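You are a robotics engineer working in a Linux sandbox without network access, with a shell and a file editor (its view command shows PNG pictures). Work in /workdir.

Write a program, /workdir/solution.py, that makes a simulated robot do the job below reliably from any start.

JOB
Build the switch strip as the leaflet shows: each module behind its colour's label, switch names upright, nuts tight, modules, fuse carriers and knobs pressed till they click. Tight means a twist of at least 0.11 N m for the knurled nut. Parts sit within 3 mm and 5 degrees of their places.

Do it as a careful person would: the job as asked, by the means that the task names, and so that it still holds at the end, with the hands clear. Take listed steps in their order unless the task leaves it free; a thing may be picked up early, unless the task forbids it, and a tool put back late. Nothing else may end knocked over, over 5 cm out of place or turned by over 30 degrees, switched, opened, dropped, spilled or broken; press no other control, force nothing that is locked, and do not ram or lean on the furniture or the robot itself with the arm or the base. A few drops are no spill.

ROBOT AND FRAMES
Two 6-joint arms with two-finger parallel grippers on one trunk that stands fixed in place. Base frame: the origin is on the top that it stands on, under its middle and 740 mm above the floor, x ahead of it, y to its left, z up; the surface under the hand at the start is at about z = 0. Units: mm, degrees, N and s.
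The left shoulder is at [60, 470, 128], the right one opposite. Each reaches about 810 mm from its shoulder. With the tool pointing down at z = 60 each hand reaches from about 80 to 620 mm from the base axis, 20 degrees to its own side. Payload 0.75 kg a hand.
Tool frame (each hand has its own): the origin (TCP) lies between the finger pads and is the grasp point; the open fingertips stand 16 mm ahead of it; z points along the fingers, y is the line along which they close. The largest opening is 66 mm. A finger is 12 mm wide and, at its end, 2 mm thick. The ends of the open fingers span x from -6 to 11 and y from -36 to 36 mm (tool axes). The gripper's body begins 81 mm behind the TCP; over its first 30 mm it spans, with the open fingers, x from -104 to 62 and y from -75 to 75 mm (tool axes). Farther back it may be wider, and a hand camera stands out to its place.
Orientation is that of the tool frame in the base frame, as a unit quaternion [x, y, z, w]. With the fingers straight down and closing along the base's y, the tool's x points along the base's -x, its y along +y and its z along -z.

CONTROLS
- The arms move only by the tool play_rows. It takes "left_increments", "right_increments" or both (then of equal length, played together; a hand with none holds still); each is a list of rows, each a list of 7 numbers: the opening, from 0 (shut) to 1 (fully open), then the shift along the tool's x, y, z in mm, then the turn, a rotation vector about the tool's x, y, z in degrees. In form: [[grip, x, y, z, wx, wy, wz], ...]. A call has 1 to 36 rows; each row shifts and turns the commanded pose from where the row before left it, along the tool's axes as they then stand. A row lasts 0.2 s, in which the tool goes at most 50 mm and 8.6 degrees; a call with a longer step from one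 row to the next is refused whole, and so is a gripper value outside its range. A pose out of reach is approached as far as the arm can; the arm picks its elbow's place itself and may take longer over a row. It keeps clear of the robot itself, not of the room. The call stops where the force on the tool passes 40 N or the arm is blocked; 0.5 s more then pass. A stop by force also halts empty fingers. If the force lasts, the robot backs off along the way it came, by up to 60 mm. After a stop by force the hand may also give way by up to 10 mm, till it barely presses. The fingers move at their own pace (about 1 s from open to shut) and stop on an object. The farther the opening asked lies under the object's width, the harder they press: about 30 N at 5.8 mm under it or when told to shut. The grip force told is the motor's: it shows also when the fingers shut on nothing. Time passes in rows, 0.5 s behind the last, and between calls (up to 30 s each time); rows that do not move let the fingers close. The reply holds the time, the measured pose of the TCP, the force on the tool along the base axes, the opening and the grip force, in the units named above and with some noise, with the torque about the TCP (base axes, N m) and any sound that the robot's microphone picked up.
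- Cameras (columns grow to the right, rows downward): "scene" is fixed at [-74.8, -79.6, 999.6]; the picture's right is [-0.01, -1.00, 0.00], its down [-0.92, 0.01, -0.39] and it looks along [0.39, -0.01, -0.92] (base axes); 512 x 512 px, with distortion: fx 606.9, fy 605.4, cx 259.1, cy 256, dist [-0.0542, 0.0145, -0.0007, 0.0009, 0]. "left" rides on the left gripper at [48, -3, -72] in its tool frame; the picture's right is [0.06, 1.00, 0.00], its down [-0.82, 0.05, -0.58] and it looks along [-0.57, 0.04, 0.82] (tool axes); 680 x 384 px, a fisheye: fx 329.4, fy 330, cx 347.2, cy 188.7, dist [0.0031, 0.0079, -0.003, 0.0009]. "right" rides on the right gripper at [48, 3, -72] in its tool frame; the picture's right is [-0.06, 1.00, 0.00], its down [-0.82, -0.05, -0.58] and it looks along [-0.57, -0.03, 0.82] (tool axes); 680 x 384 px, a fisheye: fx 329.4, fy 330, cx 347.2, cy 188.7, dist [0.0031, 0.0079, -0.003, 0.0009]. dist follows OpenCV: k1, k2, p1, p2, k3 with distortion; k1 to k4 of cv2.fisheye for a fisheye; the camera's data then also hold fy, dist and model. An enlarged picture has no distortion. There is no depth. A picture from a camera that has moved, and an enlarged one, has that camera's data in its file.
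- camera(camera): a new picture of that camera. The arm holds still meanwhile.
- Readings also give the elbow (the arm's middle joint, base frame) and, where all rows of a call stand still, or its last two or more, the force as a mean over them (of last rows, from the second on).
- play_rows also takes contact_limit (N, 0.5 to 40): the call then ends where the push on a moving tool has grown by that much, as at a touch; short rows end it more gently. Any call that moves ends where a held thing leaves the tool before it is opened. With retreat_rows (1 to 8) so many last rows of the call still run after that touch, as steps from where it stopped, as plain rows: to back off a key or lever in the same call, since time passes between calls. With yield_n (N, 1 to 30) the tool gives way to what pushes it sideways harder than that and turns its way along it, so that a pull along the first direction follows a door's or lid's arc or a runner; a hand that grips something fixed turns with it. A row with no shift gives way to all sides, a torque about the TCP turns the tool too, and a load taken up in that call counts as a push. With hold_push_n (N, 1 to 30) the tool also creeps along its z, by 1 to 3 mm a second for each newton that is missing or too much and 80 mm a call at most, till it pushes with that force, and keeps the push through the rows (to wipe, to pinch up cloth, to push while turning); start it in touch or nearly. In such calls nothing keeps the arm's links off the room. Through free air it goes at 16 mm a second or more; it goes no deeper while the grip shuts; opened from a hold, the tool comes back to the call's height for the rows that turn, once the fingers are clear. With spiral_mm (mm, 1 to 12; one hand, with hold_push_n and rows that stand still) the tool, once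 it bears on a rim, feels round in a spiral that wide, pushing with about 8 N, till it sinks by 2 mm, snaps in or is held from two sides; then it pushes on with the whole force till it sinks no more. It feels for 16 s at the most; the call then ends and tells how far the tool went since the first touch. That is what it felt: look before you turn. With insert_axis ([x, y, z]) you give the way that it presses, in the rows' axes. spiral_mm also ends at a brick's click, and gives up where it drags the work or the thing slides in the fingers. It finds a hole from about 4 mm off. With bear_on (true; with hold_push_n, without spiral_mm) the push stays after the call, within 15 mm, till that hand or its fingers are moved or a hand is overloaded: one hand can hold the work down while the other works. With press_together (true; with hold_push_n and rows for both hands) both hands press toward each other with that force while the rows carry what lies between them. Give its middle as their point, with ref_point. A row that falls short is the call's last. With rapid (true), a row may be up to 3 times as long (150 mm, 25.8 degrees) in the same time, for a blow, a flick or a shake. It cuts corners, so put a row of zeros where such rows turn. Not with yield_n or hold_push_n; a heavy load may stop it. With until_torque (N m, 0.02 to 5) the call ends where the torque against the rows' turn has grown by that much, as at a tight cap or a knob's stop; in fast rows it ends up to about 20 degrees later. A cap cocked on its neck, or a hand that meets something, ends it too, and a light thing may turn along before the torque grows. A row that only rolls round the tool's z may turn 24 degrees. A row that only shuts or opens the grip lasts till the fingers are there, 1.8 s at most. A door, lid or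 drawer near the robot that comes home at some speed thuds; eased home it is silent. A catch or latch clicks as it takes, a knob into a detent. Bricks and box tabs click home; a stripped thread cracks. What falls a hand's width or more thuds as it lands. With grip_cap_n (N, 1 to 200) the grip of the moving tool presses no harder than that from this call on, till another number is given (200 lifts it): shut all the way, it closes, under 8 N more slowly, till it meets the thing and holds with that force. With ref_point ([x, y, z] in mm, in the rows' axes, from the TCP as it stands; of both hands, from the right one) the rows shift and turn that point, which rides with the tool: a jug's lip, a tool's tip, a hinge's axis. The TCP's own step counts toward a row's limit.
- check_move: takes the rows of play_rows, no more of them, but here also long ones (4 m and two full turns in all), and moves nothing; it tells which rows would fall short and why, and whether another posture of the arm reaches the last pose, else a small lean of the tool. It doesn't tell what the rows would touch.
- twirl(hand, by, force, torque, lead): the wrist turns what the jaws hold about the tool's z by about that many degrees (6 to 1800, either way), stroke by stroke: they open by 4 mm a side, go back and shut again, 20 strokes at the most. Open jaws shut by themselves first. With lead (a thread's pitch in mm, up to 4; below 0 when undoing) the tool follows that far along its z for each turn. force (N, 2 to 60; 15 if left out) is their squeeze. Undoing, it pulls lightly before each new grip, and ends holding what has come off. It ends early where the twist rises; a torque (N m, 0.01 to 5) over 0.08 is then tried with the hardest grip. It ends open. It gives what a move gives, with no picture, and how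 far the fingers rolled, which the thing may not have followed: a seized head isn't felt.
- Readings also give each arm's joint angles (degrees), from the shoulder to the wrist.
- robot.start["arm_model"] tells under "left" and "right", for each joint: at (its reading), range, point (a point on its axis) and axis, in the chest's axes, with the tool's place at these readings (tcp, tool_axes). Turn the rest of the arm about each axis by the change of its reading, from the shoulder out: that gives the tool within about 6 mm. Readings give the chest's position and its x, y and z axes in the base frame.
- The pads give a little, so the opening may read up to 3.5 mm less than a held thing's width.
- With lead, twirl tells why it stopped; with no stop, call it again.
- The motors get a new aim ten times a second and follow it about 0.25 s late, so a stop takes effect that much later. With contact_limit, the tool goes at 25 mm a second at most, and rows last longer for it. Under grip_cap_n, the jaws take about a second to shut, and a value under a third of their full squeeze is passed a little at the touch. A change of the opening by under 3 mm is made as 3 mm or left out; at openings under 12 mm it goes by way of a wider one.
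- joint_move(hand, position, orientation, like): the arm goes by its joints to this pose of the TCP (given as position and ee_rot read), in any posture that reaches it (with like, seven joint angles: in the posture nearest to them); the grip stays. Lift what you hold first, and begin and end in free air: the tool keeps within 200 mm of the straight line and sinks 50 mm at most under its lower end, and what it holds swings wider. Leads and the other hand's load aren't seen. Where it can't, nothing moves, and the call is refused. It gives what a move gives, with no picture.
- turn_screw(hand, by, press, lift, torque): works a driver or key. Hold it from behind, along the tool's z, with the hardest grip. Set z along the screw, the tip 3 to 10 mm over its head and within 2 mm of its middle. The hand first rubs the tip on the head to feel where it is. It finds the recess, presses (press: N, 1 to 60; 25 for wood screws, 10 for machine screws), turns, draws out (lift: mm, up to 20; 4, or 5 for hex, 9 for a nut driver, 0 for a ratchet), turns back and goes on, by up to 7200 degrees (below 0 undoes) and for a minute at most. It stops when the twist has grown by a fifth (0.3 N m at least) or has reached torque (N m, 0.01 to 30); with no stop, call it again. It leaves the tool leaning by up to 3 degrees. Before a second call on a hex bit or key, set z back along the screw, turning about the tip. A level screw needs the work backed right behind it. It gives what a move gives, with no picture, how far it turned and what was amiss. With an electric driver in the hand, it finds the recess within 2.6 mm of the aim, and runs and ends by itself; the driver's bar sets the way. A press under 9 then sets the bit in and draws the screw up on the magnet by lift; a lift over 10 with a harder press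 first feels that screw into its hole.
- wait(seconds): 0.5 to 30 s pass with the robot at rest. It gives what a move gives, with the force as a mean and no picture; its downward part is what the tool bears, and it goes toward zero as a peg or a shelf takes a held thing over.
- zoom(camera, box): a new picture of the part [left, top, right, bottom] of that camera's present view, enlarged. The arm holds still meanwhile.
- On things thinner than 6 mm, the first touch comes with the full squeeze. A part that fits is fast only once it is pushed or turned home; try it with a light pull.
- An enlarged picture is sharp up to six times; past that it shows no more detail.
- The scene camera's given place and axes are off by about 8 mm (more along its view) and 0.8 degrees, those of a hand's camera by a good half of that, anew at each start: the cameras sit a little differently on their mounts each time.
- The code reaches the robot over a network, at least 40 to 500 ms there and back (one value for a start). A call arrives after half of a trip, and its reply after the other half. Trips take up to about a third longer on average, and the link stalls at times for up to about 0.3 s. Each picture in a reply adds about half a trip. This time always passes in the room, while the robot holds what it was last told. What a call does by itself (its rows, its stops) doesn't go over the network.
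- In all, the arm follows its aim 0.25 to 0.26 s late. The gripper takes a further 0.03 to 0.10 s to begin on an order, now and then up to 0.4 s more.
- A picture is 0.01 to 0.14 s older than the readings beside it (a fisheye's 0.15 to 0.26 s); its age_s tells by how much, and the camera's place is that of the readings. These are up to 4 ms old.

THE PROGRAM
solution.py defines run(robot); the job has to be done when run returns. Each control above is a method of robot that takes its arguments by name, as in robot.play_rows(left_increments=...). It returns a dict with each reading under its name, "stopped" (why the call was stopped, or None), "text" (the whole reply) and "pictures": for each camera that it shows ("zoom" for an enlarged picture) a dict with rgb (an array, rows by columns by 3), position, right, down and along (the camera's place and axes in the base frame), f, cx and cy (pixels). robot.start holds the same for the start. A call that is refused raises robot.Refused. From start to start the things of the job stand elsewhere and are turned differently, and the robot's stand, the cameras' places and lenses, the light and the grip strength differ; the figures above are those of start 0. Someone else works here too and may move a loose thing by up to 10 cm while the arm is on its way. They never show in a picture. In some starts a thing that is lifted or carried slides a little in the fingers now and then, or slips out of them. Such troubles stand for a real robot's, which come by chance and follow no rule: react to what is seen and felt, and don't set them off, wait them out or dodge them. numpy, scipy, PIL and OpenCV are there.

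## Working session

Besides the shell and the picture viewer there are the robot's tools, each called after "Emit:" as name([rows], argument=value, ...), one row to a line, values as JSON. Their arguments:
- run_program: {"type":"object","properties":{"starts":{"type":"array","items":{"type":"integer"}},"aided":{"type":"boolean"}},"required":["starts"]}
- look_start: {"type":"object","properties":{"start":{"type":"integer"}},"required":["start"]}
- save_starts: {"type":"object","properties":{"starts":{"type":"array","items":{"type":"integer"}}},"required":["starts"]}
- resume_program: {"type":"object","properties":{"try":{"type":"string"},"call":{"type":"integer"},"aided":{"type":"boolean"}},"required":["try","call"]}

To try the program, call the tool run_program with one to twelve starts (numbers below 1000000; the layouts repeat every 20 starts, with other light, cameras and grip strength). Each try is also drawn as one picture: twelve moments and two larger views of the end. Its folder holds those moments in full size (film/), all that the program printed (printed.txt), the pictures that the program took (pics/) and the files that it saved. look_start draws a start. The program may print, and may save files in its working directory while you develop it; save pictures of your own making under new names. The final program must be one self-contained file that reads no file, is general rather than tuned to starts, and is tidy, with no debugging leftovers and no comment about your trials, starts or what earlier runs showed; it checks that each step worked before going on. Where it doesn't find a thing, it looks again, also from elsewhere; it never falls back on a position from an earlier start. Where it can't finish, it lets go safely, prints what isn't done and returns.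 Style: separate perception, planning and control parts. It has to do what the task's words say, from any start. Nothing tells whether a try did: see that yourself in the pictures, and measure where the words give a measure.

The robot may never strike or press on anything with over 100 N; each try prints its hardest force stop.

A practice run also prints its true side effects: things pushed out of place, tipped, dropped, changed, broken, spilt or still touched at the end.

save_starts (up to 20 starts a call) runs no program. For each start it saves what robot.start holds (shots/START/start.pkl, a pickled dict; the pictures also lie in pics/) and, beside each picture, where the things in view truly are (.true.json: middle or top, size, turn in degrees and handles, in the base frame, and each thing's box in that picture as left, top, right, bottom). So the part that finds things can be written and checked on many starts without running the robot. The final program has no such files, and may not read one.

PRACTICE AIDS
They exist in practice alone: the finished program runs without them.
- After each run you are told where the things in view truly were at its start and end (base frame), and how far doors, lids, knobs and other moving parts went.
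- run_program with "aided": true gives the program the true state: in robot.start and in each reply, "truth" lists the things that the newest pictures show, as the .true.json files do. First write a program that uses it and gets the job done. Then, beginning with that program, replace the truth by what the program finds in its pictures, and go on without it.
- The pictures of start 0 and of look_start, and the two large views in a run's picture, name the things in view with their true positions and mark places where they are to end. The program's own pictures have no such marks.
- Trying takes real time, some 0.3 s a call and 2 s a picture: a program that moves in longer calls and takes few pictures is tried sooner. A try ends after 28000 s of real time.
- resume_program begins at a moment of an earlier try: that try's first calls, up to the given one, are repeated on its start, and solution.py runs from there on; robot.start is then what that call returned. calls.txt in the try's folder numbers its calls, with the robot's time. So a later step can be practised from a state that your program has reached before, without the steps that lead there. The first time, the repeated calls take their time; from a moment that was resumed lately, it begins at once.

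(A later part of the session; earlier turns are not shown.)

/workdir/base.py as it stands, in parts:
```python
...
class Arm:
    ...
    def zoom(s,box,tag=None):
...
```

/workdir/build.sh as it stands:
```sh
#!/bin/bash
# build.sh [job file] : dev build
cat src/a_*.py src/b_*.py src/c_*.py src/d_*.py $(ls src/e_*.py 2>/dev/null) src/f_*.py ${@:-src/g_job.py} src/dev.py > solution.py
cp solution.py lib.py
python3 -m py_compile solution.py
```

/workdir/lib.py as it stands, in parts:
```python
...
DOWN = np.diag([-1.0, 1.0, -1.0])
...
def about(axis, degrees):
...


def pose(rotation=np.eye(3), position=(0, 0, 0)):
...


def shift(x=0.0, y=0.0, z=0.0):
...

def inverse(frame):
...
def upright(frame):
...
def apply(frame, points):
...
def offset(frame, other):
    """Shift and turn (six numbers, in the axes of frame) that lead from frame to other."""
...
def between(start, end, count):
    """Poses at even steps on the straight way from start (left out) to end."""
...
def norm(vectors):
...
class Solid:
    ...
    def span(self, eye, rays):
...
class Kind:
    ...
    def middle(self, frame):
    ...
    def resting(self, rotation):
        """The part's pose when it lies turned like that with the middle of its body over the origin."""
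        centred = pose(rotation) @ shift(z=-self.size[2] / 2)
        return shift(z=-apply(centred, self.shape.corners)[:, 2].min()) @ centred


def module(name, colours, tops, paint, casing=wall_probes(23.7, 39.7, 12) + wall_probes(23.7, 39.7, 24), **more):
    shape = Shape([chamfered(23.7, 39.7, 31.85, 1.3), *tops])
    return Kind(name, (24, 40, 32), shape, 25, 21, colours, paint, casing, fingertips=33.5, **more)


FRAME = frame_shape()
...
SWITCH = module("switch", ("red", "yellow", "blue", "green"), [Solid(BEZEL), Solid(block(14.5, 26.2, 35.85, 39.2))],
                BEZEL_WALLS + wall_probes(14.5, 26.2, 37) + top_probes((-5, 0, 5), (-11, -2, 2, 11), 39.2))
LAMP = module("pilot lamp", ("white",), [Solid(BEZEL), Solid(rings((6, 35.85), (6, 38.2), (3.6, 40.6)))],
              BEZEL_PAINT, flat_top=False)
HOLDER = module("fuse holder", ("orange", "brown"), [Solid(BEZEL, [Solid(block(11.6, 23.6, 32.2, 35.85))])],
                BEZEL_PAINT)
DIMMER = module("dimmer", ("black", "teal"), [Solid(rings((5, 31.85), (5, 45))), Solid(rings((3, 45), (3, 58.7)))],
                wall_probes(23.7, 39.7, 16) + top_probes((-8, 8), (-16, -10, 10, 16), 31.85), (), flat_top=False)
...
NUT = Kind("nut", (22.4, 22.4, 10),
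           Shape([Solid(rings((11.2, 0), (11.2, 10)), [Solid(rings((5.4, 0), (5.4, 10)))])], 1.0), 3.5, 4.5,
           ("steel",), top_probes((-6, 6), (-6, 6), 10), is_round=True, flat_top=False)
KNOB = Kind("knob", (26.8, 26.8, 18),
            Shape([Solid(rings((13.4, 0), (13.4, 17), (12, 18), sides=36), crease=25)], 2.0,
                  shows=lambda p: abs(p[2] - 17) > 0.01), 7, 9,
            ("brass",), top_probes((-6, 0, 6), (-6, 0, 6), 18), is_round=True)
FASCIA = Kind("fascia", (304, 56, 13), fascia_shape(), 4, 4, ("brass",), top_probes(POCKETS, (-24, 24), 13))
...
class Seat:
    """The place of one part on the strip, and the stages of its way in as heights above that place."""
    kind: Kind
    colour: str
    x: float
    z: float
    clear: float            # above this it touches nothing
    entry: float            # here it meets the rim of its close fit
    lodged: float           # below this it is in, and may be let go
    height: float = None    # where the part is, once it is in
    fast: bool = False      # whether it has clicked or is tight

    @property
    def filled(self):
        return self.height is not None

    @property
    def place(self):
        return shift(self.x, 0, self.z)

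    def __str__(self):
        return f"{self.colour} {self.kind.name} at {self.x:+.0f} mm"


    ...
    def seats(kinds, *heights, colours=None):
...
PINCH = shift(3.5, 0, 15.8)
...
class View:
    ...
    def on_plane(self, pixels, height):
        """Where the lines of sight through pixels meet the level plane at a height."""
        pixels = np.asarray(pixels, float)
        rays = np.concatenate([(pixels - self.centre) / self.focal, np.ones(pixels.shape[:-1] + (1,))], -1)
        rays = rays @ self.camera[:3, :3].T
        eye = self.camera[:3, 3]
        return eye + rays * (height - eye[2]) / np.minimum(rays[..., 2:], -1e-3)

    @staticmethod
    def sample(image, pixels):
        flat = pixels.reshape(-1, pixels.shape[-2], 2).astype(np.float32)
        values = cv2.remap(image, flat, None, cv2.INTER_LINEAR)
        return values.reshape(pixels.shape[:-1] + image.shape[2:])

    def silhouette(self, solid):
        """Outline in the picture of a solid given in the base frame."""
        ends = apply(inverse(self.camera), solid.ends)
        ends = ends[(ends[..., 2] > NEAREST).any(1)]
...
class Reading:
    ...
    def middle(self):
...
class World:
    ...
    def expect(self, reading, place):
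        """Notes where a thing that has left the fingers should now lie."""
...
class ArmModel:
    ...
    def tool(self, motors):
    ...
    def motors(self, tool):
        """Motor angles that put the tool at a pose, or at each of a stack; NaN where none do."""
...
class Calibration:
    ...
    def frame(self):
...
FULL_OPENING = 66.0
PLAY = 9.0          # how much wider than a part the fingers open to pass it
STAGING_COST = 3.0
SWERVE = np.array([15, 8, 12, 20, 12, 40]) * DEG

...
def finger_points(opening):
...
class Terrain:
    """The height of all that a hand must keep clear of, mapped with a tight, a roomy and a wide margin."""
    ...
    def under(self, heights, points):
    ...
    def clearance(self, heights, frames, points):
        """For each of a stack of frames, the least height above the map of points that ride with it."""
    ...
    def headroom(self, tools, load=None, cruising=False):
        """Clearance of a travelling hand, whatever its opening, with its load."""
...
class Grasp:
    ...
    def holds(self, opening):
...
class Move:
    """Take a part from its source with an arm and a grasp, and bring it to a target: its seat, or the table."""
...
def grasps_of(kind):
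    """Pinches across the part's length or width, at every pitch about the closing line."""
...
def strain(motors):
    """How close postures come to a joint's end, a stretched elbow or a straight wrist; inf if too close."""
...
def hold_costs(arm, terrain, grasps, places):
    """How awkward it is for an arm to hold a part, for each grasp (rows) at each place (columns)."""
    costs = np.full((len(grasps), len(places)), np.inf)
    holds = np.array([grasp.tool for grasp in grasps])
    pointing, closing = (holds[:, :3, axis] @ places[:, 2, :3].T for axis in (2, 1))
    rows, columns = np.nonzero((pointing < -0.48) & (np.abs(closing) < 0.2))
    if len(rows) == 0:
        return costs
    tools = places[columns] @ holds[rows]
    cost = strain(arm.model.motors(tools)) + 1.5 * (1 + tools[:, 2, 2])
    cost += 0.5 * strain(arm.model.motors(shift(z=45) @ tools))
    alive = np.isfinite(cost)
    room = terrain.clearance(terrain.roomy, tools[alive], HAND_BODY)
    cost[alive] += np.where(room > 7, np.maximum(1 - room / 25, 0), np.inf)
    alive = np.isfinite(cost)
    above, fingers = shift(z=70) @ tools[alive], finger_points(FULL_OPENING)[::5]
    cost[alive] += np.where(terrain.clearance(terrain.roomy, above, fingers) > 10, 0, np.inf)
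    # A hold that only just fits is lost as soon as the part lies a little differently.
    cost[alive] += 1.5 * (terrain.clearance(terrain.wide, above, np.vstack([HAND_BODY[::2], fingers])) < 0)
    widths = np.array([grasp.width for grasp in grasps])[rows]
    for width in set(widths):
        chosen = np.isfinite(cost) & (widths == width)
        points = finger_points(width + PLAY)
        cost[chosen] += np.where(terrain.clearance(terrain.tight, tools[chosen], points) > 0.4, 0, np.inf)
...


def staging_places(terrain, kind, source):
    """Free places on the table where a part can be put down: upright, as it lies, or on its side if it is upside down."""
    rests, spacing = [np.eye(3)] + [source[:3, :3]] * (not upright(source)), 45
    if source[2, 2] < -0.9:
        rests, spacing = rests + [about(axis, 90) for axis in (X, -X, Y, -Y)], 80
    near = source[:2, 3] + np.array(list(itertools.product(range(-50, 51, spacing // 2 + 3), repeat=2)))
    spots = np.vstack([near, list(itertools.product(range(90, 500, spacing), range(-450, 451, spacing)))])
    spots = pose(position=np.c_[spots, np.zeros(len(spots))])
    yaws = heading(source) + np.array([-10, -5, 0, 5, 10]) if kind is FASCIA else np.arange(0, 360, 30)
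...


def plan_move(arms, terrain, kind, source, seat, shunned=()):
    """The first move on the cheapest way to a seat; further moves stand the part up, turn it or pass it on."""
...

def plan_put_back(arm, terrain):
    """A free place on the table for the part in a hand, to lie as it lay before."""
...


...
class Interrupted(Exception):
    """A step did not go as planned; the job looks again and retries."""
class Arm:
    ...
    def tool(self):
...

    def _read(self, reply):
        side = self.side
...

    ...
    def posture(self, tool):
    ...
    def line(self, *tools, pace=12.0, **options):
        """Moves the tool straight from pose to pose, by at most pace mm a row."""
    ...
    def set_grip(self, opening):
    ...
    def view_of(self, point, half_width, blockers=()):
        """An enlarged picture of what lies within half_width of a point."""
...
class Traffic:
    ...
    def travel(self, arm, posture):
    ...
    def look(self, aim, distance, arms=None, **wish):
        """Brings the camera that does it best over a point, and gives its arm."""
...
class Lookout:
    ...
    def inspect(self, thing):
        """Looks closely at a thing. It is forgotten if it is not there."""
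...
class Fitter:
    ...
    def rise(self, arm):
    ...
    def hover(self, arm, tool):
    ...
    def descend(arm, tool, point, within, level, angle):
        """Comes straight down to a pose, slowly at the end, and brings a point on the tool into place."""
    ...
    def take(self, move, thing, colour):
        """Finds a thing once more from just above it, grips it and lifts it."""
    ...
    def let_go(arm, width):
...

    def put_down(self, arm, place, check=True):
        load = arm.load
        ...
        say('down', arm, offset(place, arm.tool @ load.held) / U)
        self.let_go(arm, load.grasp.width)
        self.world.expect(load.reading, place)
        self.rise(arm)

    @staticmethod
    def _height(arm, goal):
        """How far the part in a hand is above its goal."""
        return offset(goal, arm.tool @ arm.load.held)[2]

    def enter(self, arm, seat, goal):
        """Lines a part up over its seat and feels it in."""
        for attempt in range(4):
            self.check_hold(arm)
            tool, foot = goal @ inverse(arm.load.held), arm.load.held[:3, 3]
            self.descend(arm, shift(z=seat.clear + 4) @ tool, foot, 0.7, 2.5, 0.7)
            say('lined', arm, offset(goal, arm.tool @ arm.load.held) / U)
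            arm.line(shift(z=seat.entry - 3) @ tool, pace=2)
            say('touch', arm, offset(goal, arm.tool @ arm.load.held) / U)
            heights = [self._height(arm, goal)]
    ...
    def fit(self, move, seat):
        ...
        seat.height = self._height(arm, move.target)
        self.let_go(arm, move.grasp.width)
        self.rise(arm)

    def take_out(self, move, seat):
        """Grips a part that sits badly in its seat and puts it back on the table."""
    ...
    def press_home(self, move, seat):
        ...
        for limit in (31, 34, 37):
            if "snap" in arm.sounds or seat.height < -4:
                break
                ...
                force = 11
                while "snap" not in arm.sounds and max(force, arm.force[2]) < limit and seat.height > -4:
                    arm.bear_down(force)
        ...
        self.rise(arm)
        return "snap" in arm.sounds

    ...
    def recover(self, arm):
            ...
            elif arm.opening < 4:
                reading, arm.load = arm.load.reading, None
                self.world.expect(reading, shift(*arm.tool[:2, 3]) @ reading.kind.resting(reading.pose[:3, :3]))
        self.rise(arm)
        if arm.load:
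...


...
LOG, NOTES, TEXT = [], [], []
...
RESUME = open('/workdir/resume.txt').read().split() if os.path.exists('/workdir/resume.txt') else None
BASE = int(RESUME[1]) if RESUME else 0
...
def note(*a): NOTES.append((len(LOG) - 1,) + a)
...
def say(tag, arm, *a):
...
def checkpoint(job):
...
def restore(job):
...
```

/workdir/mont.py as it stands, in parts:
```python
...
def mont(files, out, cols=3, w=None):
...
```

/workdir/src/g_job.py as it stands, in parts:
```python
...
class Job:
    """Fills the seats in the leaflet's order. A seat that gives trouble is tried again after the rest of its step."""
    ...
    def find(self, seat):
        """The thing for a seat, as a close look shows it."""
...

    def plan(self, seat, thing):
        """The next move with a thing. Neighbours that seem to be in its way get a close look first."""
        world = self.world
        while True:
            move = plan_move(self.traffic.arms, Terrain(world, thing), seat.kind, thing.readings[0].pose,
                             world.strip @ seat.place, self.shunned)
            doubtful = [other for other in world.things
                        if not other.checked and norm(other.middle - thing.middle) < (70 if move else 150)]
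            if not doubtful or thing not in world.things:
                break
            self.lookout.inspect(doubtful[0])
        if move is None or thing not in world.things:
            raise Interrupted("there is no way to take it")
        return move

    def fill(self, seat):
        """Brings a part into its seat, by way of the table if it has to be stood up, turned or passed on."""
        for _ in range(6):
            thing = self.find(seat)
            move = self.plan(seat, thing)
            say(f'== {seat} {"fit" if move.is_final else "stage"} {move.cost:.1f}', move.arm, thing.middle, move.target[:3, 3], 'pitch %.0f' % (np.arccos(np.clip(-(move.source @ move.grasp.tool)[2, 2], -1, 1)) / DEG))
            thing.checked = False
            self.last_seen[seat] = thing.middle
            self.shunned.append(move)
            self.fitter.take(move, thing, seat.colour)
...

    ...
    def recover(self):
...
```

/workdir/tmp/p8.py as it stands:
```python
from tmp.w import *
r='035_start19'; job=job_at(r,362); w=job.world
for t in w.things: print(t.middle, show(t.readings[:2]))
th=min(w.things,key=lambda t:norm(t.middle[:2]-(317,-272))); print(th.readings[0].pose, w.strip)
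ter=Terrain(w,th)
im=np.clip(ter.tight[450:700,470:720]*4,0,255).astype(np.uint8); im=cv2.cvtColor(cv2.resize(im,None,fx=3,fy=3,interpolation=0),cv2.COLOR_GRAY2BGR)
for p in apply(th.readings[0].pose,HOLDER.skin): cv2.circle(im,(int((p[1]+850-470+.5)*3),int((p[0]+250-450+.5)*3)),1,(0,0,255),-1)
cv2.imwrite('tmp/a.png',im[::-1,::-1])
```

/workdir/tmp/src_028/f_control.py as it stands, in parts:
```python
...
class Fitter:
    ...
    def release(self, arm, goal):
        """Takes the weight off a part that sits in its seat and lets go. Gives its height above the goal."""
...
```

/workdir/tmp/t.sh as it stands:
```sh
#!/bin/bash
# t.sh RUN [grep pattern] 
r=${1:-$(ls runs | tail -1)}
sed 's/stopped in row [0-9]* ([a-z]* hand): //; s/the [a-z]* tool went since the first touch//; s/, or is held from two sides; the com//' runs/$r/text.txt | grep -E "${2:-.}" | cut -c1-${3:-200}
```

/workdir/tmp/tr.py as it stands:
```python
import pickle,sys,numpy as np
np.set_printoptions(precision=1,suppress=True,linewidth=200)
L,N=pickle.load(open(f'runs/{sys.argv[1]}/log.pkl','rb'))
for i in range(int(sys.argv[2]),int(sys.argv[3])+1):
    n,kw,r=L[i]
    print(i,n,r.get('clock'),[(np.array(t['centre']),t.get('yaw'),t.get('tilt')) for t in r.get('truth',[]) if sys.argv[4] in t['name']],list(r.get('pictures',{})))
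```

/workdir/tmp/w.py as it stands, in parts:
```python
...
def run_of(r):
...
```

View /workdir/tmp/a.png

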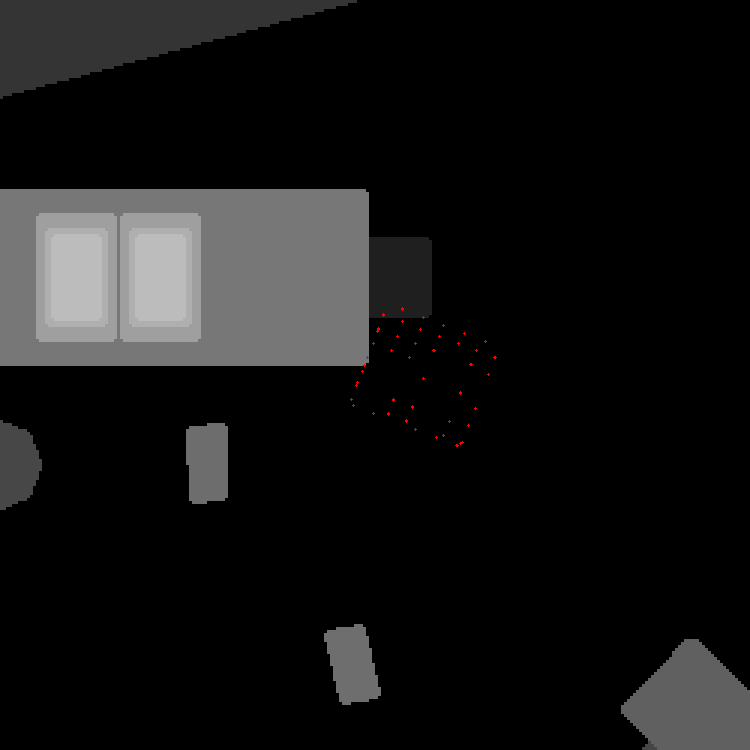

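```bash
cd /workdir && python3 -m tmp.slip $(ls runs | grep -E '^0(2[6-9]|3[0-5])' | while read r; do test -f runs/$r/log.pkl && echo $r; done) 2>&1 | grep -E 'left the|thud' | cut -c1-130; python3 tmp/tr.py 035_start0 58 63 'red switch'; python3 tmp/l.py 035_start0 57 63 | cut -c1-200; python3 -m tmp.v 035_start0:65
```

```text
028_start20 96 35 [352.3  40.1  66.5] -> [339.5  34.1  68.4] stopped in row 9 (left hand): the held thing left the tool; the comma
028_start20 196 35 [ 346.8 -224.5   65.6] -> [ 356.1 -234.8   66.8] stopped in row 8 (right hand): the held thing left the tool; t
028_start20 206 35 [ 347.7 -224.7   64.4] -> [ 357.8 -233.9   65.4] stopped in row 5 (right hand): the held thing left the tool; t
029_start1 872 35 [355.5  36.4  61.7] -> [367.5  41.   65. ] stopped in row 32 (left hand): the held thing left the tool; the comm
030_start4 482 25 [ 362.7 -148.1   62.4] -> [ 360.7 -137.6  141.4] stopped in row 7 (right hand): the held thing left the tool; th
030_start5 936 35 [ 297.9 -278.7   65.1] -> [ 305.  -292.2   65.1] stopped in row 8 (right hand): the held thing left the tool; th
030_start7 784 35 [ 298.  -281.3   65.4] -> [ 294.8 -268.7   66.9] stopped in row 32 (right hand): the held thing left the tool; t
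030_start7 805 3 [ 159.6 -125.5   19.9] -> [ 159.1 -124.    40.8] stopped in row 3 (right hand): the held thing left the tool; the
033_start11 315 24 [ 196.1 -161.5   59.6] -> [ 311.9 -109.6  129.1] stopped in row 16 (right hand): the held thing left the tool; 
033_start11 432 34 [228.5  -7.8  59.3] -> [254.7 -14.7 128.4] stopped in row 10 (right hand): the held thing left the tool; the co
034_start12 884 6 [296.1  45.3  25.3] -> [295.5  44.1  84.7] stopped in row 6 (right hand): the held thing left the tool; the comm
034_start14 317 36 [ 420.7 -249.7   38.3] -> [ 429.5 -247.4   91.5] stopped in row 5 (right hand): the held thing left the tool; t
035_start0 61 29 [ 430.8 -339.4   62.4] -> [ 430.7 -166.9  129.2] stopped in row 15 (right hand): the held thing left the tool; th
035_start16 624 15 [359.2 -54.   80.3] -> [415.9 -83.8 103.8] stopped in row 10 (right hand): the held thing left the tool; the co
035_start18 543 3 [271.7   2.3  41.9] -> [272.2   2.9  63.3] stopped in row 3 (right hand): the held thing left the tool; the comm
035_start18 588 27 [446.   40.6  36. ] -> [451.4  35.7 114.2] stopped in row 6 (left hand): the held thing left the tool; the comm
58 play_rows 180.4 [(array([ 432., -339.,   20.]), -100.0, 0)] []
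59 play_rows 182.1 [(array([ 432., -339.,   20.]), -100.0, 0)] []
60 play_rows 183.6 [(array([ 432., -339.,   39.]), -100.0, 0)] []
61 play_rows 188.0 [(array([ 448., -224.,   25.]), 81.0, 90)] []
62 play_rows 189.0 [(array([ 448., -224.,   25.]), 81.0, 90)] []
63 play_rows 190.5 [(array([ 448., -224.,   25.]), 81.0, 90)] []
57 r 8 g49 [-2.5  1.3 31.5  0.9  0.2  0.6] -> [ 431.1 -339.7   49.1] j [ 18  14 108   2  56 120] F [1 1 3] op 49.0  
58 r 6 g49 [ 2.4 -2.1  6.1 -0.1 -0.3 -1. ] -> [ 430.7 -340.    42.6] j [ 18  14 109   2  54 119] F [1 0 4] op 49.0  
59 r 1 g0 [0. 0. 0. 0. 0. 0.] -> [ 430.6 -340.1   42.4] j [ 18  14 109   2  54 119] F [2 0 4] op 39.0  
60 r 3 g0 [  5.2   6.2 -32.1  -1.6   1.    0.3] -> [ 430.8 -339.4   62.4] j [ 19  12 107   2  58 120] F [ 0 -1 -6] op 39.8  
61 r 29 g0 [ 317.4 -127.5   13.4    4.2    0.1  -10.6] -> [ 430.7 -166.9  129.2] j [ 39  20  82   1  70 134] F [ 0 -2 -1] op 0.0 stopped in row 15 (right hand): the held thing left the tool; the comma
62 r 1 g0 [0. 0. 0. 0. 0. 0.] -> [ 430.7 -166.9  129.2] j [ 39  20  82   1  70 134] F [0 0 0] op 0.0  
63 r 3 g0 [  3.5   2.6 -23.1  -0.7   0.8  -0.4] -> [ 429.9 -167.2  142.2] j [ 39  19  81   1  72 134] F [ 0  1 -5] op 0.0  Traceback (most recent call last):
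  File "<frozen runpy>", line 203, in _run_module_as_main
  File "<frozen runpy>", line 88, in _run_code
  File "/workdir/tmp/v.py", line 5, in <module>
    a=a.split(':'); r,i=a[0],int(a[1]); p=picof(r,i); im=p['rgb'][:,:,::-1].copy()
                                          ~~~~~^^^^^
  File "/workdir/tmp/u.py", line 17, in picof
    return loadpic(_c[r][i])
                   ~~~~~^^^
KeyError: 65
```

```bash
cd /workdir && cat tmp/v.py tmp/u.py; tmp/t.sh 035_start0 . 160 | sed -n 1,14p
```

```text
# v.py RUN:call[:x,y,z[:half]] ... crops of zoom pictures
from tmp.u import *
ims=[]
for a in sys.argv[1:]:
    a=a.split(':'); r,i=a[0],int(a[1]); p=picof(r,i); im=p['rgb'][:,:,::-1].copy()
    if len(a)>2:
        L,N=pickle.load(open(f'runs/{r}/log.pkl','rb')); n=[n for n in N if n[0]==i and n[1]!='state'][0]
        cam,mid=(n[3],n[6]) if n[1]=='inspect' else (n[3],n[4][:3,3])
        c=View(p,cam).pixels(apply(inverse(cam),mid)); h=int(a[2])
        im=cv2.getRectSubPix(im,(2*h,2*h),tuple(map(float,c)))
    im=cv2.resize(im,(400,400),interpolation=cv2.INTER_CUBIC); cv2.putText(im,r[4:]+':'+a[1],(5,20),0,.6,(0,0,0),2); ims.append(im)
mont(ims,'tmp/a.png',min(4,len(ims)),400)
import sys; sys.path.insert(0,'.')
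from lib import *
import json,glob
from mont import mont
def loadpic(f):
    p=json.load(open(f[:-4]+'.json')); p['rgb']=cv2.imread(f)[:,:,::-1].copy()
    for k in('position','right','down','along'): p[k]=np.array(p[k])
    return p
def loadrun(r):
    L,N=pickle.load(open(f'runs/{r}/log.pkl','rb'))
    class R: start=L[0][2]
    arms={h:Arm(R,h) for h in('left','right')}
    return L,N,arms
def picof(r,i,L=None,_c={}):
    if r not in _c:
        L=pickle.load(open(f"runs/{r}/log.pkl","rb"))[0]; fs=sorted(glob.glob(f"runs/{r}/pics/*_zoom.png"),key=lambda f:int(f.split("/")[-1].split("_")[0])); ii=[k for k,l in enumerate(L) if l[0]=="zoom" and "refused" not in l[2]]; _c[r]=dict(zip(ii[::-1],fs[::-1]))
    return loadpic(_c[r][i])
def drawv(v,items,scale=1):
    im=np.clip(v.image,0,255).astype(np.uint8)[:,:,::-1].copy()
    if scale!=1: im=cv2.resize(im,None,fx=scale,fy=scale,interpolation=cv2.INTER_CUBIC)
    for k,(sh,seen) in enumerate(items):
        i,px,n=v.edge_points(sh,seen)
        for p in (px+.5)*scale-.5: cv2.circle(im,(int(p[0]*16),int(p[1]*16)),12,[(0,0,255),(0,255,0),(255,0,255),(255,255,0)][k%4],-1,cv2.LINE_AA,4)
    return im
def replay(r,_c={}):
    if r in _c: return _c[r]
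    L,N,arms=loadrun(r); a=arms['right']; cal=Calibration([x.model for x in arms.values()])
    for k in [k for k,l in enumerate(L) if l[0]=='zoom'][:6]:
        a._read([l[2] for l in L[:k] if l[0]=='play_rows'][-1]); v=mkview(a,picof(r,k))
        if not cal.sightings: m=find_long_part(v,FRAME,np.arange(220,460,4),np.arange(-300,160,4),np.arange(-99,-80,3),(20,20,20,5,5,5))
        else: f=cal.frame; m=find_long_part(v,FRAME,f[0,3]+np.arange(-20,21,4),f[1,3]+np.arange(-20,21,4),heading(f)+np.arange(-3,4,3),(20,20,20,5,5,5),5)
        cal.add_frame(a.model,a.motors,m)
    def view(i):
        a._read([l[2] for l in L[:i] if l[0]=='play_rows'][-1]); return mkview(a,picof(r,i))
    _c[r]=L,a,cal,view
    return _c[r]
  50 checkpoint
  53 == red switch at -84 mm fit 0.1 r [ 424.8 -344.9   16.5] [349.3 -21.    8. ] pitch 0 F [-9.4 -3.4 -1.2] op 66.0  
  55 relocate 0.72 [-0.1 -0.7 -0.5 -0.9  0.1 -0. ] {'red': 173, 'yellow': 109, 'blue': 109, 'green': 109}
  59 shut r [-0.3  0.6 -0.4 -0.2  0.1 -0.1] F [2.4 0.2 3.8] op 39.0  
  61 !!!! red switch at -84 mm the held thing left the tool; the commanded pose is now the measured one
  63 checkpoint
  66 == yellow switch at -56 mm stage 3.4 l [364.8  95.1  16.8] [180.  45.   0.] pitch 0 F [-10.3   8.6  -2.2] op 66.0  
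  68 relocate 0.73 [-0.6 -0.7  0.3  0.7  0.4 -0.1] {'red': 86, 'yellow': 111, 'blue': 86, 'green': 86}
  74 shut l [-1.1 -0.2 -1.5  0.2 -0.4  0.3] F [-0.1 -0.8  2.7] op 23.0  
  77 held 0.80 [ 0.1 -1.1 -2.3 -1.3 -0.   0.4]
  83 down l [-3.8  0.2  3.2  0.   0.9 -0.1] F [ 1.6 -1.4  4.9] op 23.0  
  89 == yellow switch at -56 mm fit 0.0 r [181.2  41.5  16.7] [348.7 -49.    8. ] pitch 0 F [6.5 0.9 3.1] op 66.0  
  92 relocate 0.72 [-0.1 -0.1 -0.  -0.2  0.1  0.1] {'red': 112, 'yellow': 139, 'blue': 112, 'green': 112}
  98 shut r [ 0.   0.9 -0.2 -0.1  0.4  0.3] F [-0.9 -2.5  3. ] op 39.0  
```

```bash
cd /workdir && cp solution.py tmp/solution_dev.py && cat > solution.py <<'E'
import numpy as np
def run(robot):
    def go(g, dz=0, n=1):
        r = robot.play_rows(right_increments=[[g/66,0,0,dz/n,0,0,0]]*n)
        print(g, dz, np.round(r['right_position'],1), r['right_opening'], r['right_gripper_force'], [(t['centre'], t['tilt']) for t in r['truth'] if 'brown fuse holder' in t['name']], r.get('heard'))
    go(49); robot.zoom(camera='right', box=[250,60,450,260])
    go(49,-16,3); robot.zoom(camera='right', box=[250,60,450,260])
    go(33.5); go(0); go(49); go(49); go(56); robot.zoom(camera='right', box=[250,60,450,260]); go(66); go(66,-20,3)
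E
```

```text
(no output)
```

Emit:
resume_program(try="035_start16", call=407, aided=true)

```text
start 16: the program ran to its end; ended at 1001 s after 12 calls; force stops 0; side effects: none; picture: runs/036_start16/film.png
truly, at the start (base frame, mm): brass fascia middle [405.0, 43.0, 7.0], turned -79.0 degrees; red switch module middle [341.0, -256.0, 20.0], turned -126.0 degrees; yellow switch module middle [294.0, 214.0, 20.0], turned -102.0 degrees; blue switch module middle [118.0, 120.0, 12.0], turned -95.0 degrees; green switch module middle [113.0, 5.0, 20.0], turned -103.0 degrees; white pilot lamp middle [238.0, -420.0, 12.0], turned -100.0 degrees; orange fuse holder middle [210.0, 100.0, 12.0], turned 164.0 degrees; brown fuse holder middle [136.0, -352.0, 12.0], turned 62.0 degrees; black dimmer module middle [277.0, -272.0, 30.0], turned -113.0 degrees; teal dimmer module middle [355.0, 239.0, 30.0], turned -82.0 degrees; orange fuse carrier middle [61.0, -150.0, 6.0], turned 105.0 degrees; brown fuse carrier middle [189.0, -194.0, 6.0], turned -49.0 degrees; knurled nut middle [221.0, 44.0, 5.0], turned -77.0 degrees; knurled nut middle [208.0, -49.0, 5.0], turned -161.0 degrees; dimmer knob middle [239.0, -99.0, 9.0], turned -105.0 degrees; dimmer knob middle [134.0, -115.0, 9.0], turned 93.0 degrees
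truly, at the end (base frame, mm): brass fascia middle [405.0, 43.0, 7.0], turned -79.0 degrees; red switch module middle [300.0, 34.0, 28.0], turned -90.0 degrees; yellow switch module middle [300.0, 6.0, 28.0], turned -90.0 degrees; blue switch module middle [300.0, -106.0, 28.0], turned -90.0 degrees; green switch module middle [300.0, -134.0, 28.0], turned -90.0 degrees; white pilot lamp middle [300.0, -50.0, 28.0], turned -90.0 degrees; orange fuse holder middle [300.0, -22.0, 26.0], turned 90.0 degrees; brown fuse holder middle [298.0, -79.0, 42.0], turned -90.0 degrees; black dimmer module middle [277.0, -272.0, 30.0], turned -113.0 degrees; teal dimmer module middle [355.0, 239.0, 30.0], turned -82.0 degrees; orange fuse carrier middle [61.0, -150.0, 6.0], turned 105.0 degrees; brown fuse carrier middle [189.0, -194.0, 6.0], turned -49.0 degrees; knurled nut middle [221.0, 44.0, 5.0], turned -77.0 degrees; knurled nut middle [208.0, -49.0, 5.0], turned -161.0 degrees; dimmer knob middle [239.0, -99.0, 9.0], turned -105.0 degrees; dimmer knob middle [134.0, -115.0, 9.0], turned 93.0 degrees
49 0 [296.7 -71.7  61.9] 48.7 0.0 [([301.0, -78.0, 40.0], 3)] None
49 -16 [295.9 -74.6  67.4] 48.9 0.1 [([300.0, -79.0, 41.0], 3)] None
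33.5 0 [299.8 -75.3  70.7] 34.9 8.8 [([299.0, -80.0, 42.0], 8)] None
0 0 [299.7 -75.3  70.8] 34.2 31.8 [([299.0, -79.0, 42.0], 8)] None
49 0 [300.1 -74.7  70.9] 49.4 0.0 [([298.0, -79.0, 42.0], 7)] None
49 0 [300.1 -74.7  70.9] 49.4 0.1 [([298.0, -79.0, 42.0], 7)] None
56 0 [299.2 -74.9  70.8] 56.3 0.1 [([298.0, -79.0, 42.0], 7)] None
66 0 [299.  -75.9  70.8] 65.9 0.0 [([298.0, -79.0, 42.0], 7)] None
66 -20 [299.  -76.5  88.2] 65.9 0.1 [([298.0, -79.0, 42.0], 7)] None
```

```bash
cd /workdir && ls runs/036_start16/pics | tail -8; python3 - <<'E'
import cv2,glob
from mont import mont
fs=sorted(glob.glob('runs/036_start16/pics/*zoom.png'),key=lambda f:int(f.split('/')[-1].split('_')[0]))[-3:]
mont([cv2.imread(f) for f in fs],'tmp/a.png',3,400)
E
```

```text
460_zoom.json
460_zoom.png
462_zoom.json
462_zoom.png
468_zoom.json
468_zoom.png
```

View /workdir/tmp/a.png

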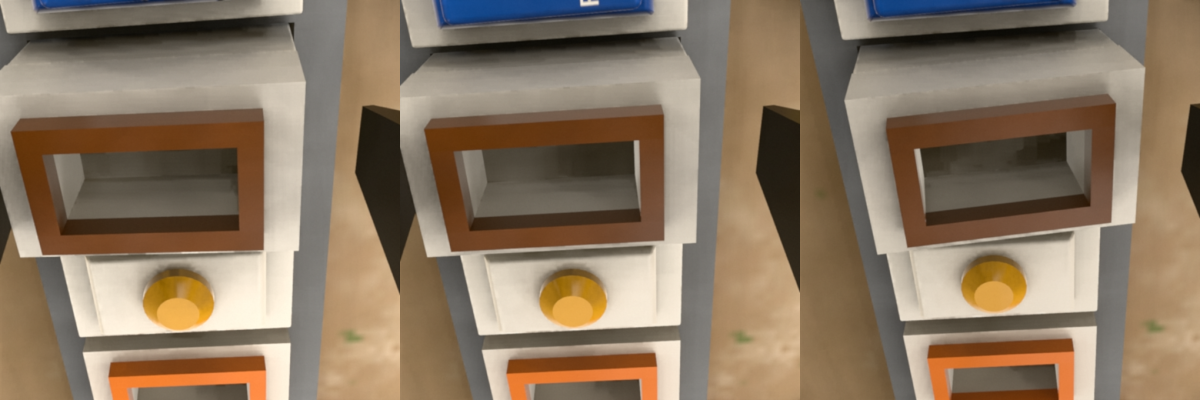

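```bash
cd /workdir && cat > tmp/e.py <<'E'
from tmp.ed import *
# release check, pop
sub(C,'''    def put_down(self, arm, place, check=True):''','''    def release(self, arm):
        """Lets go of a part and rises. The fingers then close a little, to feel whether it has come along."""
        load = arm.load
        self.let_go(arm, load.grasp.width)
        self.rise(arm)
        arm.set_grip(load.grasp.width - 6.5)
        if load.grasp.holds(arm.opening):
            arm.load = load
            arm.set_grip(0)
            raise Interrupted("it clings to a finger")

    def put_down(self, arm, place, check=True):''')
sub(C,'''        self.let_go(arm, load.grasp.width)
        self.world.expect(load.reading, place)
        self.rise(arm)
''','''        self.world.expect(load.reading, place)
        self.release(arm)

    def shove(self, push, thing):
        """Pushes a thing along with the narrow side of the nearly shut fingers."""
        arm, reading = push.arm, thing.readings[0]
        arm.grip = FULL_OPENING
        self.hover(arm, push.source)
        arm.set_grip(push.grasp.width + PLAY)
        self.descend(arm, push.source, PINCH[:3, 3], 1.2, 1.3, 1.5)
        self.world.things.remove(thing)
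        self.world.expect(reading, reading.kind.fallen(push.target @ inverse(push.source) @ reading.pose))
        arm.line(push.target, pace=3, contact_limit=22)
        say('shoved', arm, offset(push.target, arm.tool) / U)
        arm.line(between(push.target, push.source, 6)[0], pace=3)
        self.rise(arm)
''')
sub(C,'''        self.let_go(arm, move.grasp.width)
        self.rise(arm)

    def take_out''','''        self.release(arm)

    def take_out''')
sub(C,'''    def _read(self, reply):''','''    @property
    def heard_click(self):
        """Whether something has snapped home, and not popped out again since."""
        return self.sounds.rfind("snap") > self.sounds.rfind("pop")

    def _read(self, reply):''')
sub(C,'if "snap" in arm.sounds or','if arm.heard_click or')
sub(C,'while "snap" not in arm.sounds and','while not arm.heard_click and')
sub(C,'return "snap" in arm.sounds','return arm.heard_click')
sub(C,'''                reading, arm.load = arm.load.reading, None
                self.world.expect(reading, shift(*arm.tool[:2, 3]) @ reading.kind.resting(reading.pose[:3, :3]))
''','''                load, arm.load = arm.load, None
                self.world.expect(load.reading, load.kind.fallen(arm.tool @ load.held))
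''')
sub(K,'''        return shift(z=-apply(centred, self.shape.corners)[:, 2].min()) @ centred
''','''        return shift(z=-apply(centred, self.shape.corners)[:, 2].min()) @ centred

    def fallen(self, frame):
        """The part's pose when it has come down from another onto the table, on the side that was lowest."""
        axis = np.abs(frame[2, :3]).argmax()
        righting = Rotation.align_vectors([Z], [frame[:3, axis] * np.sign(frame[2, axis])])[0].as_matrix()
        return shift(*self.middle(frame)[:2]) @ self.resting(righting @ frame[:3, :3])
''')
span(E_,'def staging_places(','    near = source[:2, 3]','''def staging_places(terrain, kind, source):
    """Free places on the table where a part can be put down: upright or as it lies, and also on any side
    if it is upside down or askew."""
    lying = kind.fallen(source)[:3, :3]
    rests, spacing = [np.eye(3)] + [lying] * (not upright(lying)), 45
    if kind is not FASCIA and (lying[2, 2] < -0.9 or lying[2] @ source[2, :3] < 0.98):
        rests, spacing = rests + [about(axis, 90) for axis in (X, -X, Y, -Y)], 80
''')
sub(E_,'np.abs(closing) < 0.2))','np.abs(closing) < 0.35))')
sub(E_,'+ 1.5 * (1 + tools[:, 2, 2])\n','+ 1.5 * (1 + tools[:, 2, 2]) + 12 * tools[:, 2, 1] ** 2\n')
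sub(E_,'def plan_put_back(','''def plan_shove(arms, terrain, reading):
    """A level push that brings a thing into the open: a move whose source and target are poses of the tool."""
    points, poker = apply(reading.pose, reading.kind.skin), Grasp(np.eye(4), 4 - PLAY, False)
    fingers, ends, efforts = finger_points(8), [], []
    for angle, length in itertools.product(range(0, 360, 15), (22, 32, 45, 60, 85)):
        way, across = about(Z, angle).T[:2]
        slide = pose(position=np.linspace(0, length, 16)[:, None] * way)
        if (terrain.clearance(terrain.tight, slide[3:], points).min() < -2
                or terrain.under(terrain.roomy, points + length * way).any()):
            continue
        for aside, side in itertools.product((0, -4, 4, -8, 8), (1, -1)):
            ahead = points[np.abs((points - reading.middle) @ across - aside) < 14] - reading.middle
            tip = reading.middle * (1, 1, 0) + way * ((ahead @ way).min() - 9) + across * aside
            tools = slide @ pose(about(Z, angle) @ about(Y, -10) @ about(Z, 90 + 90 * side) @ DOWN, tip) @ inverse(PINCH)
            height = 4 - terrain.clearance(terrain.tight, tools, fingers).min()
            height = max(height, points[:, 2].min() + 4)
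            if height < reading.middle[2] + ahead[:, 2].max() - 4:
                ends.append(shift(z=height) @ tools[[0, -1]])
                efforts.append(0.03 * length + 0.15 * abs(aside) + 0.1 * height)
    if not ends:
        return None
    ends = np.array(ends)
    costs = np.array([sum(hold_costs(arm, terrain, [poker], ends[:, k])[0] for k in (0, 1)) + efforts for arm in arms])
    side, index = np.unravel_index(costs.argmin(), costs.shape)
    return Move(arms[side], poker, *ends[index], False, costs.min()) if np.isfinite(costs.min()) else None


def plan_put_back(''')
E
python3 -m tmp.e && ./build.sh && python3 -c "import scipy; print(scipy.__version__)" && cat >> tmp/p8.py <<'E'
t=time.time(); m=plan_shove(job.traffic.arms,ter,th.readings[0]); print(time.time()-t,m.arm.side,m.cost,m.source@PINCH,(m.target@PINCH)[:3,3])
p=HOLDER.fallen(m.target@inverse(m.source)@th.readings[0].pose); print(p)
t=time.time(); m=plan_move(job.traffic.arms,ter,HOLDER,p,w.strip@w.seats[6].place); print(m.cost,time.time()-t)
print(run_of(r)[0][100][2]['truth'][0])
E
python3 -m tmp.p8 | tail -11
```

```text
1.16.1
 [  0.    0.    0.    1. ]]
0.1623363494873047 right 2.5924005858730435 [[  -1.     0.    -0.2  355.5]
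 [   0.     1.     0.  -275.3]
 [   0.2   -0.    -1.    12.9]
 [   0.     0.     0.     1. ]] [ 333.5 -275.3   12.9]
[[  -0.     0.4    0.9  285.7]
 [  -0.     0.9   -0.4 -265.5]
 [  -1.     0.    -0.    11.9]
 [   0.     0.     0.     1. ]]
7.147422303910476 12.350038051605225
{'name': 'brass fascia', 'centre': [449.0, -168.0, 7.0], 'size': [304.0, 56.0, 13.0], 'yaw': -75.0, 'tilt': 0, 'foot_top_z': [0.0, 13.0]}
```

```bash
cd /workdir && cat > tmp/e.py <<'E'
from tmp.ed import *
span(E_,'def plan_shove(','def plan_put_back(','''def plan_shove(arms, terrain, reading):
    """An arm and its tool's poses at both ends of a level push that brings a thing into the open, or None."""
    points, fingers = apply(reading.pose, reading.kind.skin), finger_points(SHOVE_OPENING + 4)
    grasps, pushes, efforts = grasps_of(reading.kind), [], []
    for angle, length in itertools.product(range(0, 360, 15), (25, 40, 60, 85)):
        way, across = about(Z, angle).T[:2]
        slide = pose(position=np.linspace(0, length, 16)[:, None] * way)
        if (terrain.clearance(terrain.tight, slide[3:], points).min() < -2
                or terrain.under(terrain.roomy, apply(slide[-1], points)).any()):
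            continue
        landing = reading.kind.fallen(slide[-1] @ reading.pose)
        onward = min(hold_costs(arm, terrain, grasps, landing[None]).min() for arm in arms)
        for aside, yaw in itertools.product((0, -4, 4, -8, 8), (0, 180)):
            ahead = points[np.abs((points - reading.middle) @ across - aside) < 14]
            tip = reading.middle * (1, 1, 0) + way * (((ahead - reading.middle) @ way).min() - 9) + across * aside
            tools = slide @ pose(about(Z, angle) @ about(Y, -10) @ about(Z, yaw) @ DOWN, tip) @ inverse(PINCH)
            height = 4 + max(-terrain.clearance(terrain.tight, tools, fingers).min(), points[:, 2].min())
            if height < ahead[:, 2].max() - 4:
                pushes.append(shift(z=height) @ tools[[0, -1]])
                efforts.append(onward + 0.03 * length + 0.15 * abs(aside) + 0.1 * height)
    if not pushes:
        return None
    bare, ends = Grasp(np.eye(4), SHOVE_OPENING - PLAY, False), np.reshape(pushes, (-1, 4, 4))
    costs = np.array([hold_costs(arm, terrain, [bare], ends).reshape(-1, 2).sum(1) + efforts for arm in arms])
    side, index = np.unravel_index(costs.argmin(), costs.shape)
    return (arms[side], *pushes[index]) if np.isfinite(costs.min()) else None


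''')
sub(E_,'STAGING_COST = 3.0\n','SHOVE_OPENING = 4.0\nSTAGING_COST = 3.0\n')
span(C,'    def shove(','    @staticmethod\n    def _height','''    def shove(self, thing):
        """Pushes a thing that the fingers cannot get round into the open."""
        reading = thing.readings[0]
        push = plan_shove(self.traffic.arms, Terrain(self.world, thing), reading)
        if push is None:
            raise Interrupted("there is no way to take it")
        arm, start, end = push
        arm.grip = SHOVE_OPENING
        self.hover(arm, start)
        self.descend(arm, start, PINCH[:3, 3], 1.2, 1.3, 1.5)
        self.world.things.remove(thing)
        self.world.expect(reading, reading.kind.fallen(end @ inverse(start) @ reading.pose))
        arm.line(end, pace=3, contact_limit=22)
        say('shoved', arm, offset(end, arm.tool) / U, start[:3, 3], end[:3, 3])
        arm.line(between(end, start, 6)[0], pace=3)
        self.rise(arm)

''')
span(G,'    def plan(self','            say(f','''    def plan(self, seat, thing):
        """The next move with a thing, or None. Neighbours that seem to be in its way get a close look first."""
        world = self.world
        while thing in world.things:
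            move = plan_move(self.traffic.arms, Terrain(world, thing), seat.kind, thing.readings[0].pose,
                             world.strip @ seat.place, self.shunned)
            doubtful = [other for other in world.things
                        if not other.checked and norm(other.middle - thing.middle) < (70 if move else 150)]
            if not doubtful:
                return move
            self.lookout.inspect(doubtful[0])
        raise Interrupted("it is no longer where it was")

    def fill(self, seat):
        """Brings a part into its seat, by way of the table if it has to be stood up, turned or passed on."""
        for _ in range(7):
            thing = self.find(seat)
            move = self.plan(seat, thing)
            thing.checked = False
            self.last_seen[seat] = thing.middle
            if move is None:
                self.fitter.shove(thing)
                continue
''')
sub(G,'''            thing.checked = False
            self.last_seen[seat] = thing.middle
            self.shunned.append''','''            self.shunned.append''')
E
python3 -m tmp.e && cat > tmp/j_drop.py <<'E'


def run(robot):
    job = Job(robot); restore(job); w = job.world
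    rng = np.random.default_rng(BASE + int(RESUME[0].split('start')[1]))
    seats = [s for s in w.seats if not s.fast and s.kind is not FASCIA]
    on_table = [t for t in w.things if t.readings[0].kind is FASCIA]
    if on_table: seats = [s for s in seats if s.kind in (SWITCH, LAMP, HOLDER, DIMMER)]
    alongs = rng.permutation(np.linspace(-125, 125, len(seats) if not on_table else (len(seats) + 1) // 2))
    for k, seat in enumerate(seats):
        try:
            thing = job.find(seat); move = job.plan(seat, thing); arm = move.arm
            job.fitter.take(move, thing, seat.colour)
            base = on_table[0].readings[0].pose if on_table and k % 2 else w.strip
            aim = apply(base, (alongs[k // 2 if on_table else k], rng.uniform(-32, 32), 0))
            rot = arm.tool[:3, :3]
            tool = pose(rot, (aim[0], aim[1], 100 + rng.uniform(0, 20)))
            tools = [pose(about(Z, a) @ r, tool[:3, 3]) for r in (rot, DOWN) for a in rng.permutation(np.arange(0, 360, 20))]
            tool = next(t for t in tools if np.isfinite(strain(arm.model.motors(t))) and Terrain(w).headroom(t[None], arm.load)[0] > 8)
            job.traffic.travel(arm, arm.posture(tool))
            reading = arm.load.reading
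            arm.set_grip(66); arm.load = None
            job.fitter.rise(arm)
            name = {'switch': 'switch', 'pilot lamp': 'lamp', 'fuse holder': 'holder', 'dimmer': 'dimmer module', 'fuse carrier': 'carrier', 'nut': 'nut', 'knob': 'knob'}[seat.kind.name]
            spot = aim * (1, 1, 0) + np.r_[rng.uniform(-40, 40, 2), 0]
            a = job.traffic.look(spot, 270); checkpoint(job); a.view_of(spot, 135)
            ts = [t for t in LOG[-1][2]['truth'] if name in t['name'] and (seat.kind in (NUT, KNOB) or seat.colour in t['name'])]
            t = min(ts, key=lambda t: norm(np.array(t['centre']) - aim)); c = np.array(t['centre'])
            note('drop', seat.kind.name, seat.colour, spot, t); print(seat, t['centre'], t['tilt'])
            for lean in ((18, 0), (-12, 0), (10, 28)):
                a = job.traffic.look(c, 175, [a], lean=lean); a.view_of(c, 50); note('close', seat.kind.name)
            w.expect(reading, shift(*c) @ shift(z=-seat.kind.size[2] / 2)); w.things[-1].readings[0].scores = {'none': 100}; w.things[-1].checked = True
            seat.colour = 'gone'
        except Exception as e:
            print(seat, repr(e)); job.recover()
E
./build.sh src/g_job.py tmp/j_drop.py; for r in 15 17 18; do echo $r $(tmp/t.sh 035_start$r checkpoint | awk '{print $1}'); done; for r in 10 12 13; do echo $r $(tmp/t.sh 034_start$r checkpoint | awk '{print $1}'); done
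```

```text
15 50 79 139 189 220 289 342 394 447 496 519 547 621 733 832 877 907
17 50 101 146 177 230 275 323 372 420 468 493 548 611 701 800 831 858
18 50 78 132 186 233 285 394 445 483 512 545 576 590 639 703 735 866 963 988 1016
10 50 85 140 189 217 262 311 364 390 436 459 500 531 644 728 749 782
12 50 109 138 189 238 289 342 392 443 490 526 586 631 663 750 844 875 886 938
13 50 82 128 177 227 273 320 371 422 469 514 561 591 700 784 834 864
```

```bash
cd /workdir && echo "035_start15 50" > resume.txt
```

```text
(no output)
```

Emit:
resume_program(try="035_start15", call=50, aided=true)

```text
start 15: the program ran to its end; ended at 500 s after 183 calls; force stops 0; side effects: none; picture: runs/037_start15/film.png
truly, at the start (base frame, mm): brass fascia middle [447.0, -73.0, 7.0], turned 94.0 degrees; red switch module middle [436.0, -341.0, 20.0], turned -107.0 degrees; yellow switch module middle [252.0, 138.0, 20.0], turned -117.0 degrees; blue switch module middle [361.0, 142.0, 20.0], turned -107.0 degrees; green switch module middle [156.0, -24.0, 20.0], turned -87.0 degrees; white pilot lamp middle [190.0, -335.0, 12.0], turned 173.0 degrees; orange fuse holder middle [136.0, 193.0, 12.0], turned 169.0 degrees; brown fuse holder middle [133.0, -240.0, 12.0], turned -50.0 degrees; black dimmer module middle [283.0, -364.0, 30.0], turned -54.0 degrees; teal dimmer module middle [391.0, 244.0, 12.0], turned 111.0 degrees; orange fuse carrier middle [174.0, -116.0, 14.0], turned -106.0 degrees; brown fuse carrier middle [264.0, -212.0, 6.0], turned 43.0 degrees; knurled nut middle [297.0, -27.0, 5.0], turned -108.0 degrees; knurled nut middle [249.0, -49.0, 5.0], turned 76.0 degrees; dimmer knob middle [265.0, -148.0, 9.0], turned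 -112.0 degrees; dimmer knob middle [219.0, 0.0, 9.0], turned -170.0 degrees
truly, at the end (base frame, mm): brass fascia middle [447.0, -73.0, 7.0], turned 94.0 degrees; red switch module middle [288.0, -58.0, 20.0], turned 42.0 degrees; yellow switch module middle [252.0, 138.0, 20.0], turned -151.0 degrees; blue switch module middle [360.0, 140.0, 20.0], turned -151.0 degrees; green switch module middle [158.0, -23.0, 20.0], turned -151.0 degrees; white pilot lamp middle [340.0, -215.0, 42.0], turned 16.0 degrees; orange fuse holder middle [134.0, 173.0, 12.0], turned 78.0 degrees; brown fuse holder middle [246.0, -179.0, 12.0], turned 126.0 degrees; black dimmer module middle [448.0, -178.0, 25.0], turned 97.0 degrees; teal dimmer module middle [391.0, 244.0, 12.0], turned 111.0 degrees; orange fuse carrier middle [174.0, -116.0, 14.0], turned -106.0 degrees; brown fuse carrier middle [264.0, -215.0, 6.0], turned 44.0 degrees; knurled nut middle [297.0, -27.0, 5.0], turned -108.0 degrees; knurled nut middle [249.0, -49.0, 5.0], turned 76.0 degrees; dimmer knob middle [265.0, -148.0, 9.0], turned -112.0 degrees; dimmer knob middle [219.0, 0.0, 9.0], turned -170.0 degrees
red switch at -84 mm [288.0, -58.0, 20.0] 90
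yellow switch at -56 mm StopIteration()
blue switch at +56 mm StopIteration()
green switch at +84 mm StopIteration()
white pilot lamp at +0 mm [340.0, -215.0, 42.0] 90
orange fuse holder at -28 mm StopIteration()
brown fuse holder at +28 mm [246.0, -179.0, 12.0] 90
black dimmer at -130 mm [448.0, -178.0, 25.0] 90
teal dimmer at +130 mm AttributeError("'NoneType' object has no attribute 'arm'")
cpu 39
```

```bash
cd /workdir && python3 - <<'E'
from tmp.ed import *
f='tmp/j_drop.py'
sub(f,'''            thing = job.find(seat); move = job.plan(seat, thing); arm = move.arm
            job.fitter.take(move, thing, seat.colour)
''','''            while True:
                thing = job.find(seat); move = plan_move(job.traffic.arms, Terrain(w, thing), seat.kind, thing.readings[0].pose, w.strip @ shift(z=90)); arm = move.arm
                job.fitter.take(move, thing, seat.colour)
                if arm.side == 'right': break
                job.fitter.put_down(arm, move.target)
''')
sub(f,'''            reading = arm.load.reading
''','''            reading = arm.load.reading
            arm.line(shift(z=8 - Terrain(w).headroom(arm.tool[None], arm.load)[0]) @ arm.tool)
''')
sub(f,'rng.uniform(-32, 32)','rng.uniform(-36, 36)')
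sub(f,"rng = np.random.default_rng(BASE","rng = np.random.default_rng(1 + BASE")
E
./build.sh src/g_job.py tmp/j_drop.py
```

```text
(no output)
```

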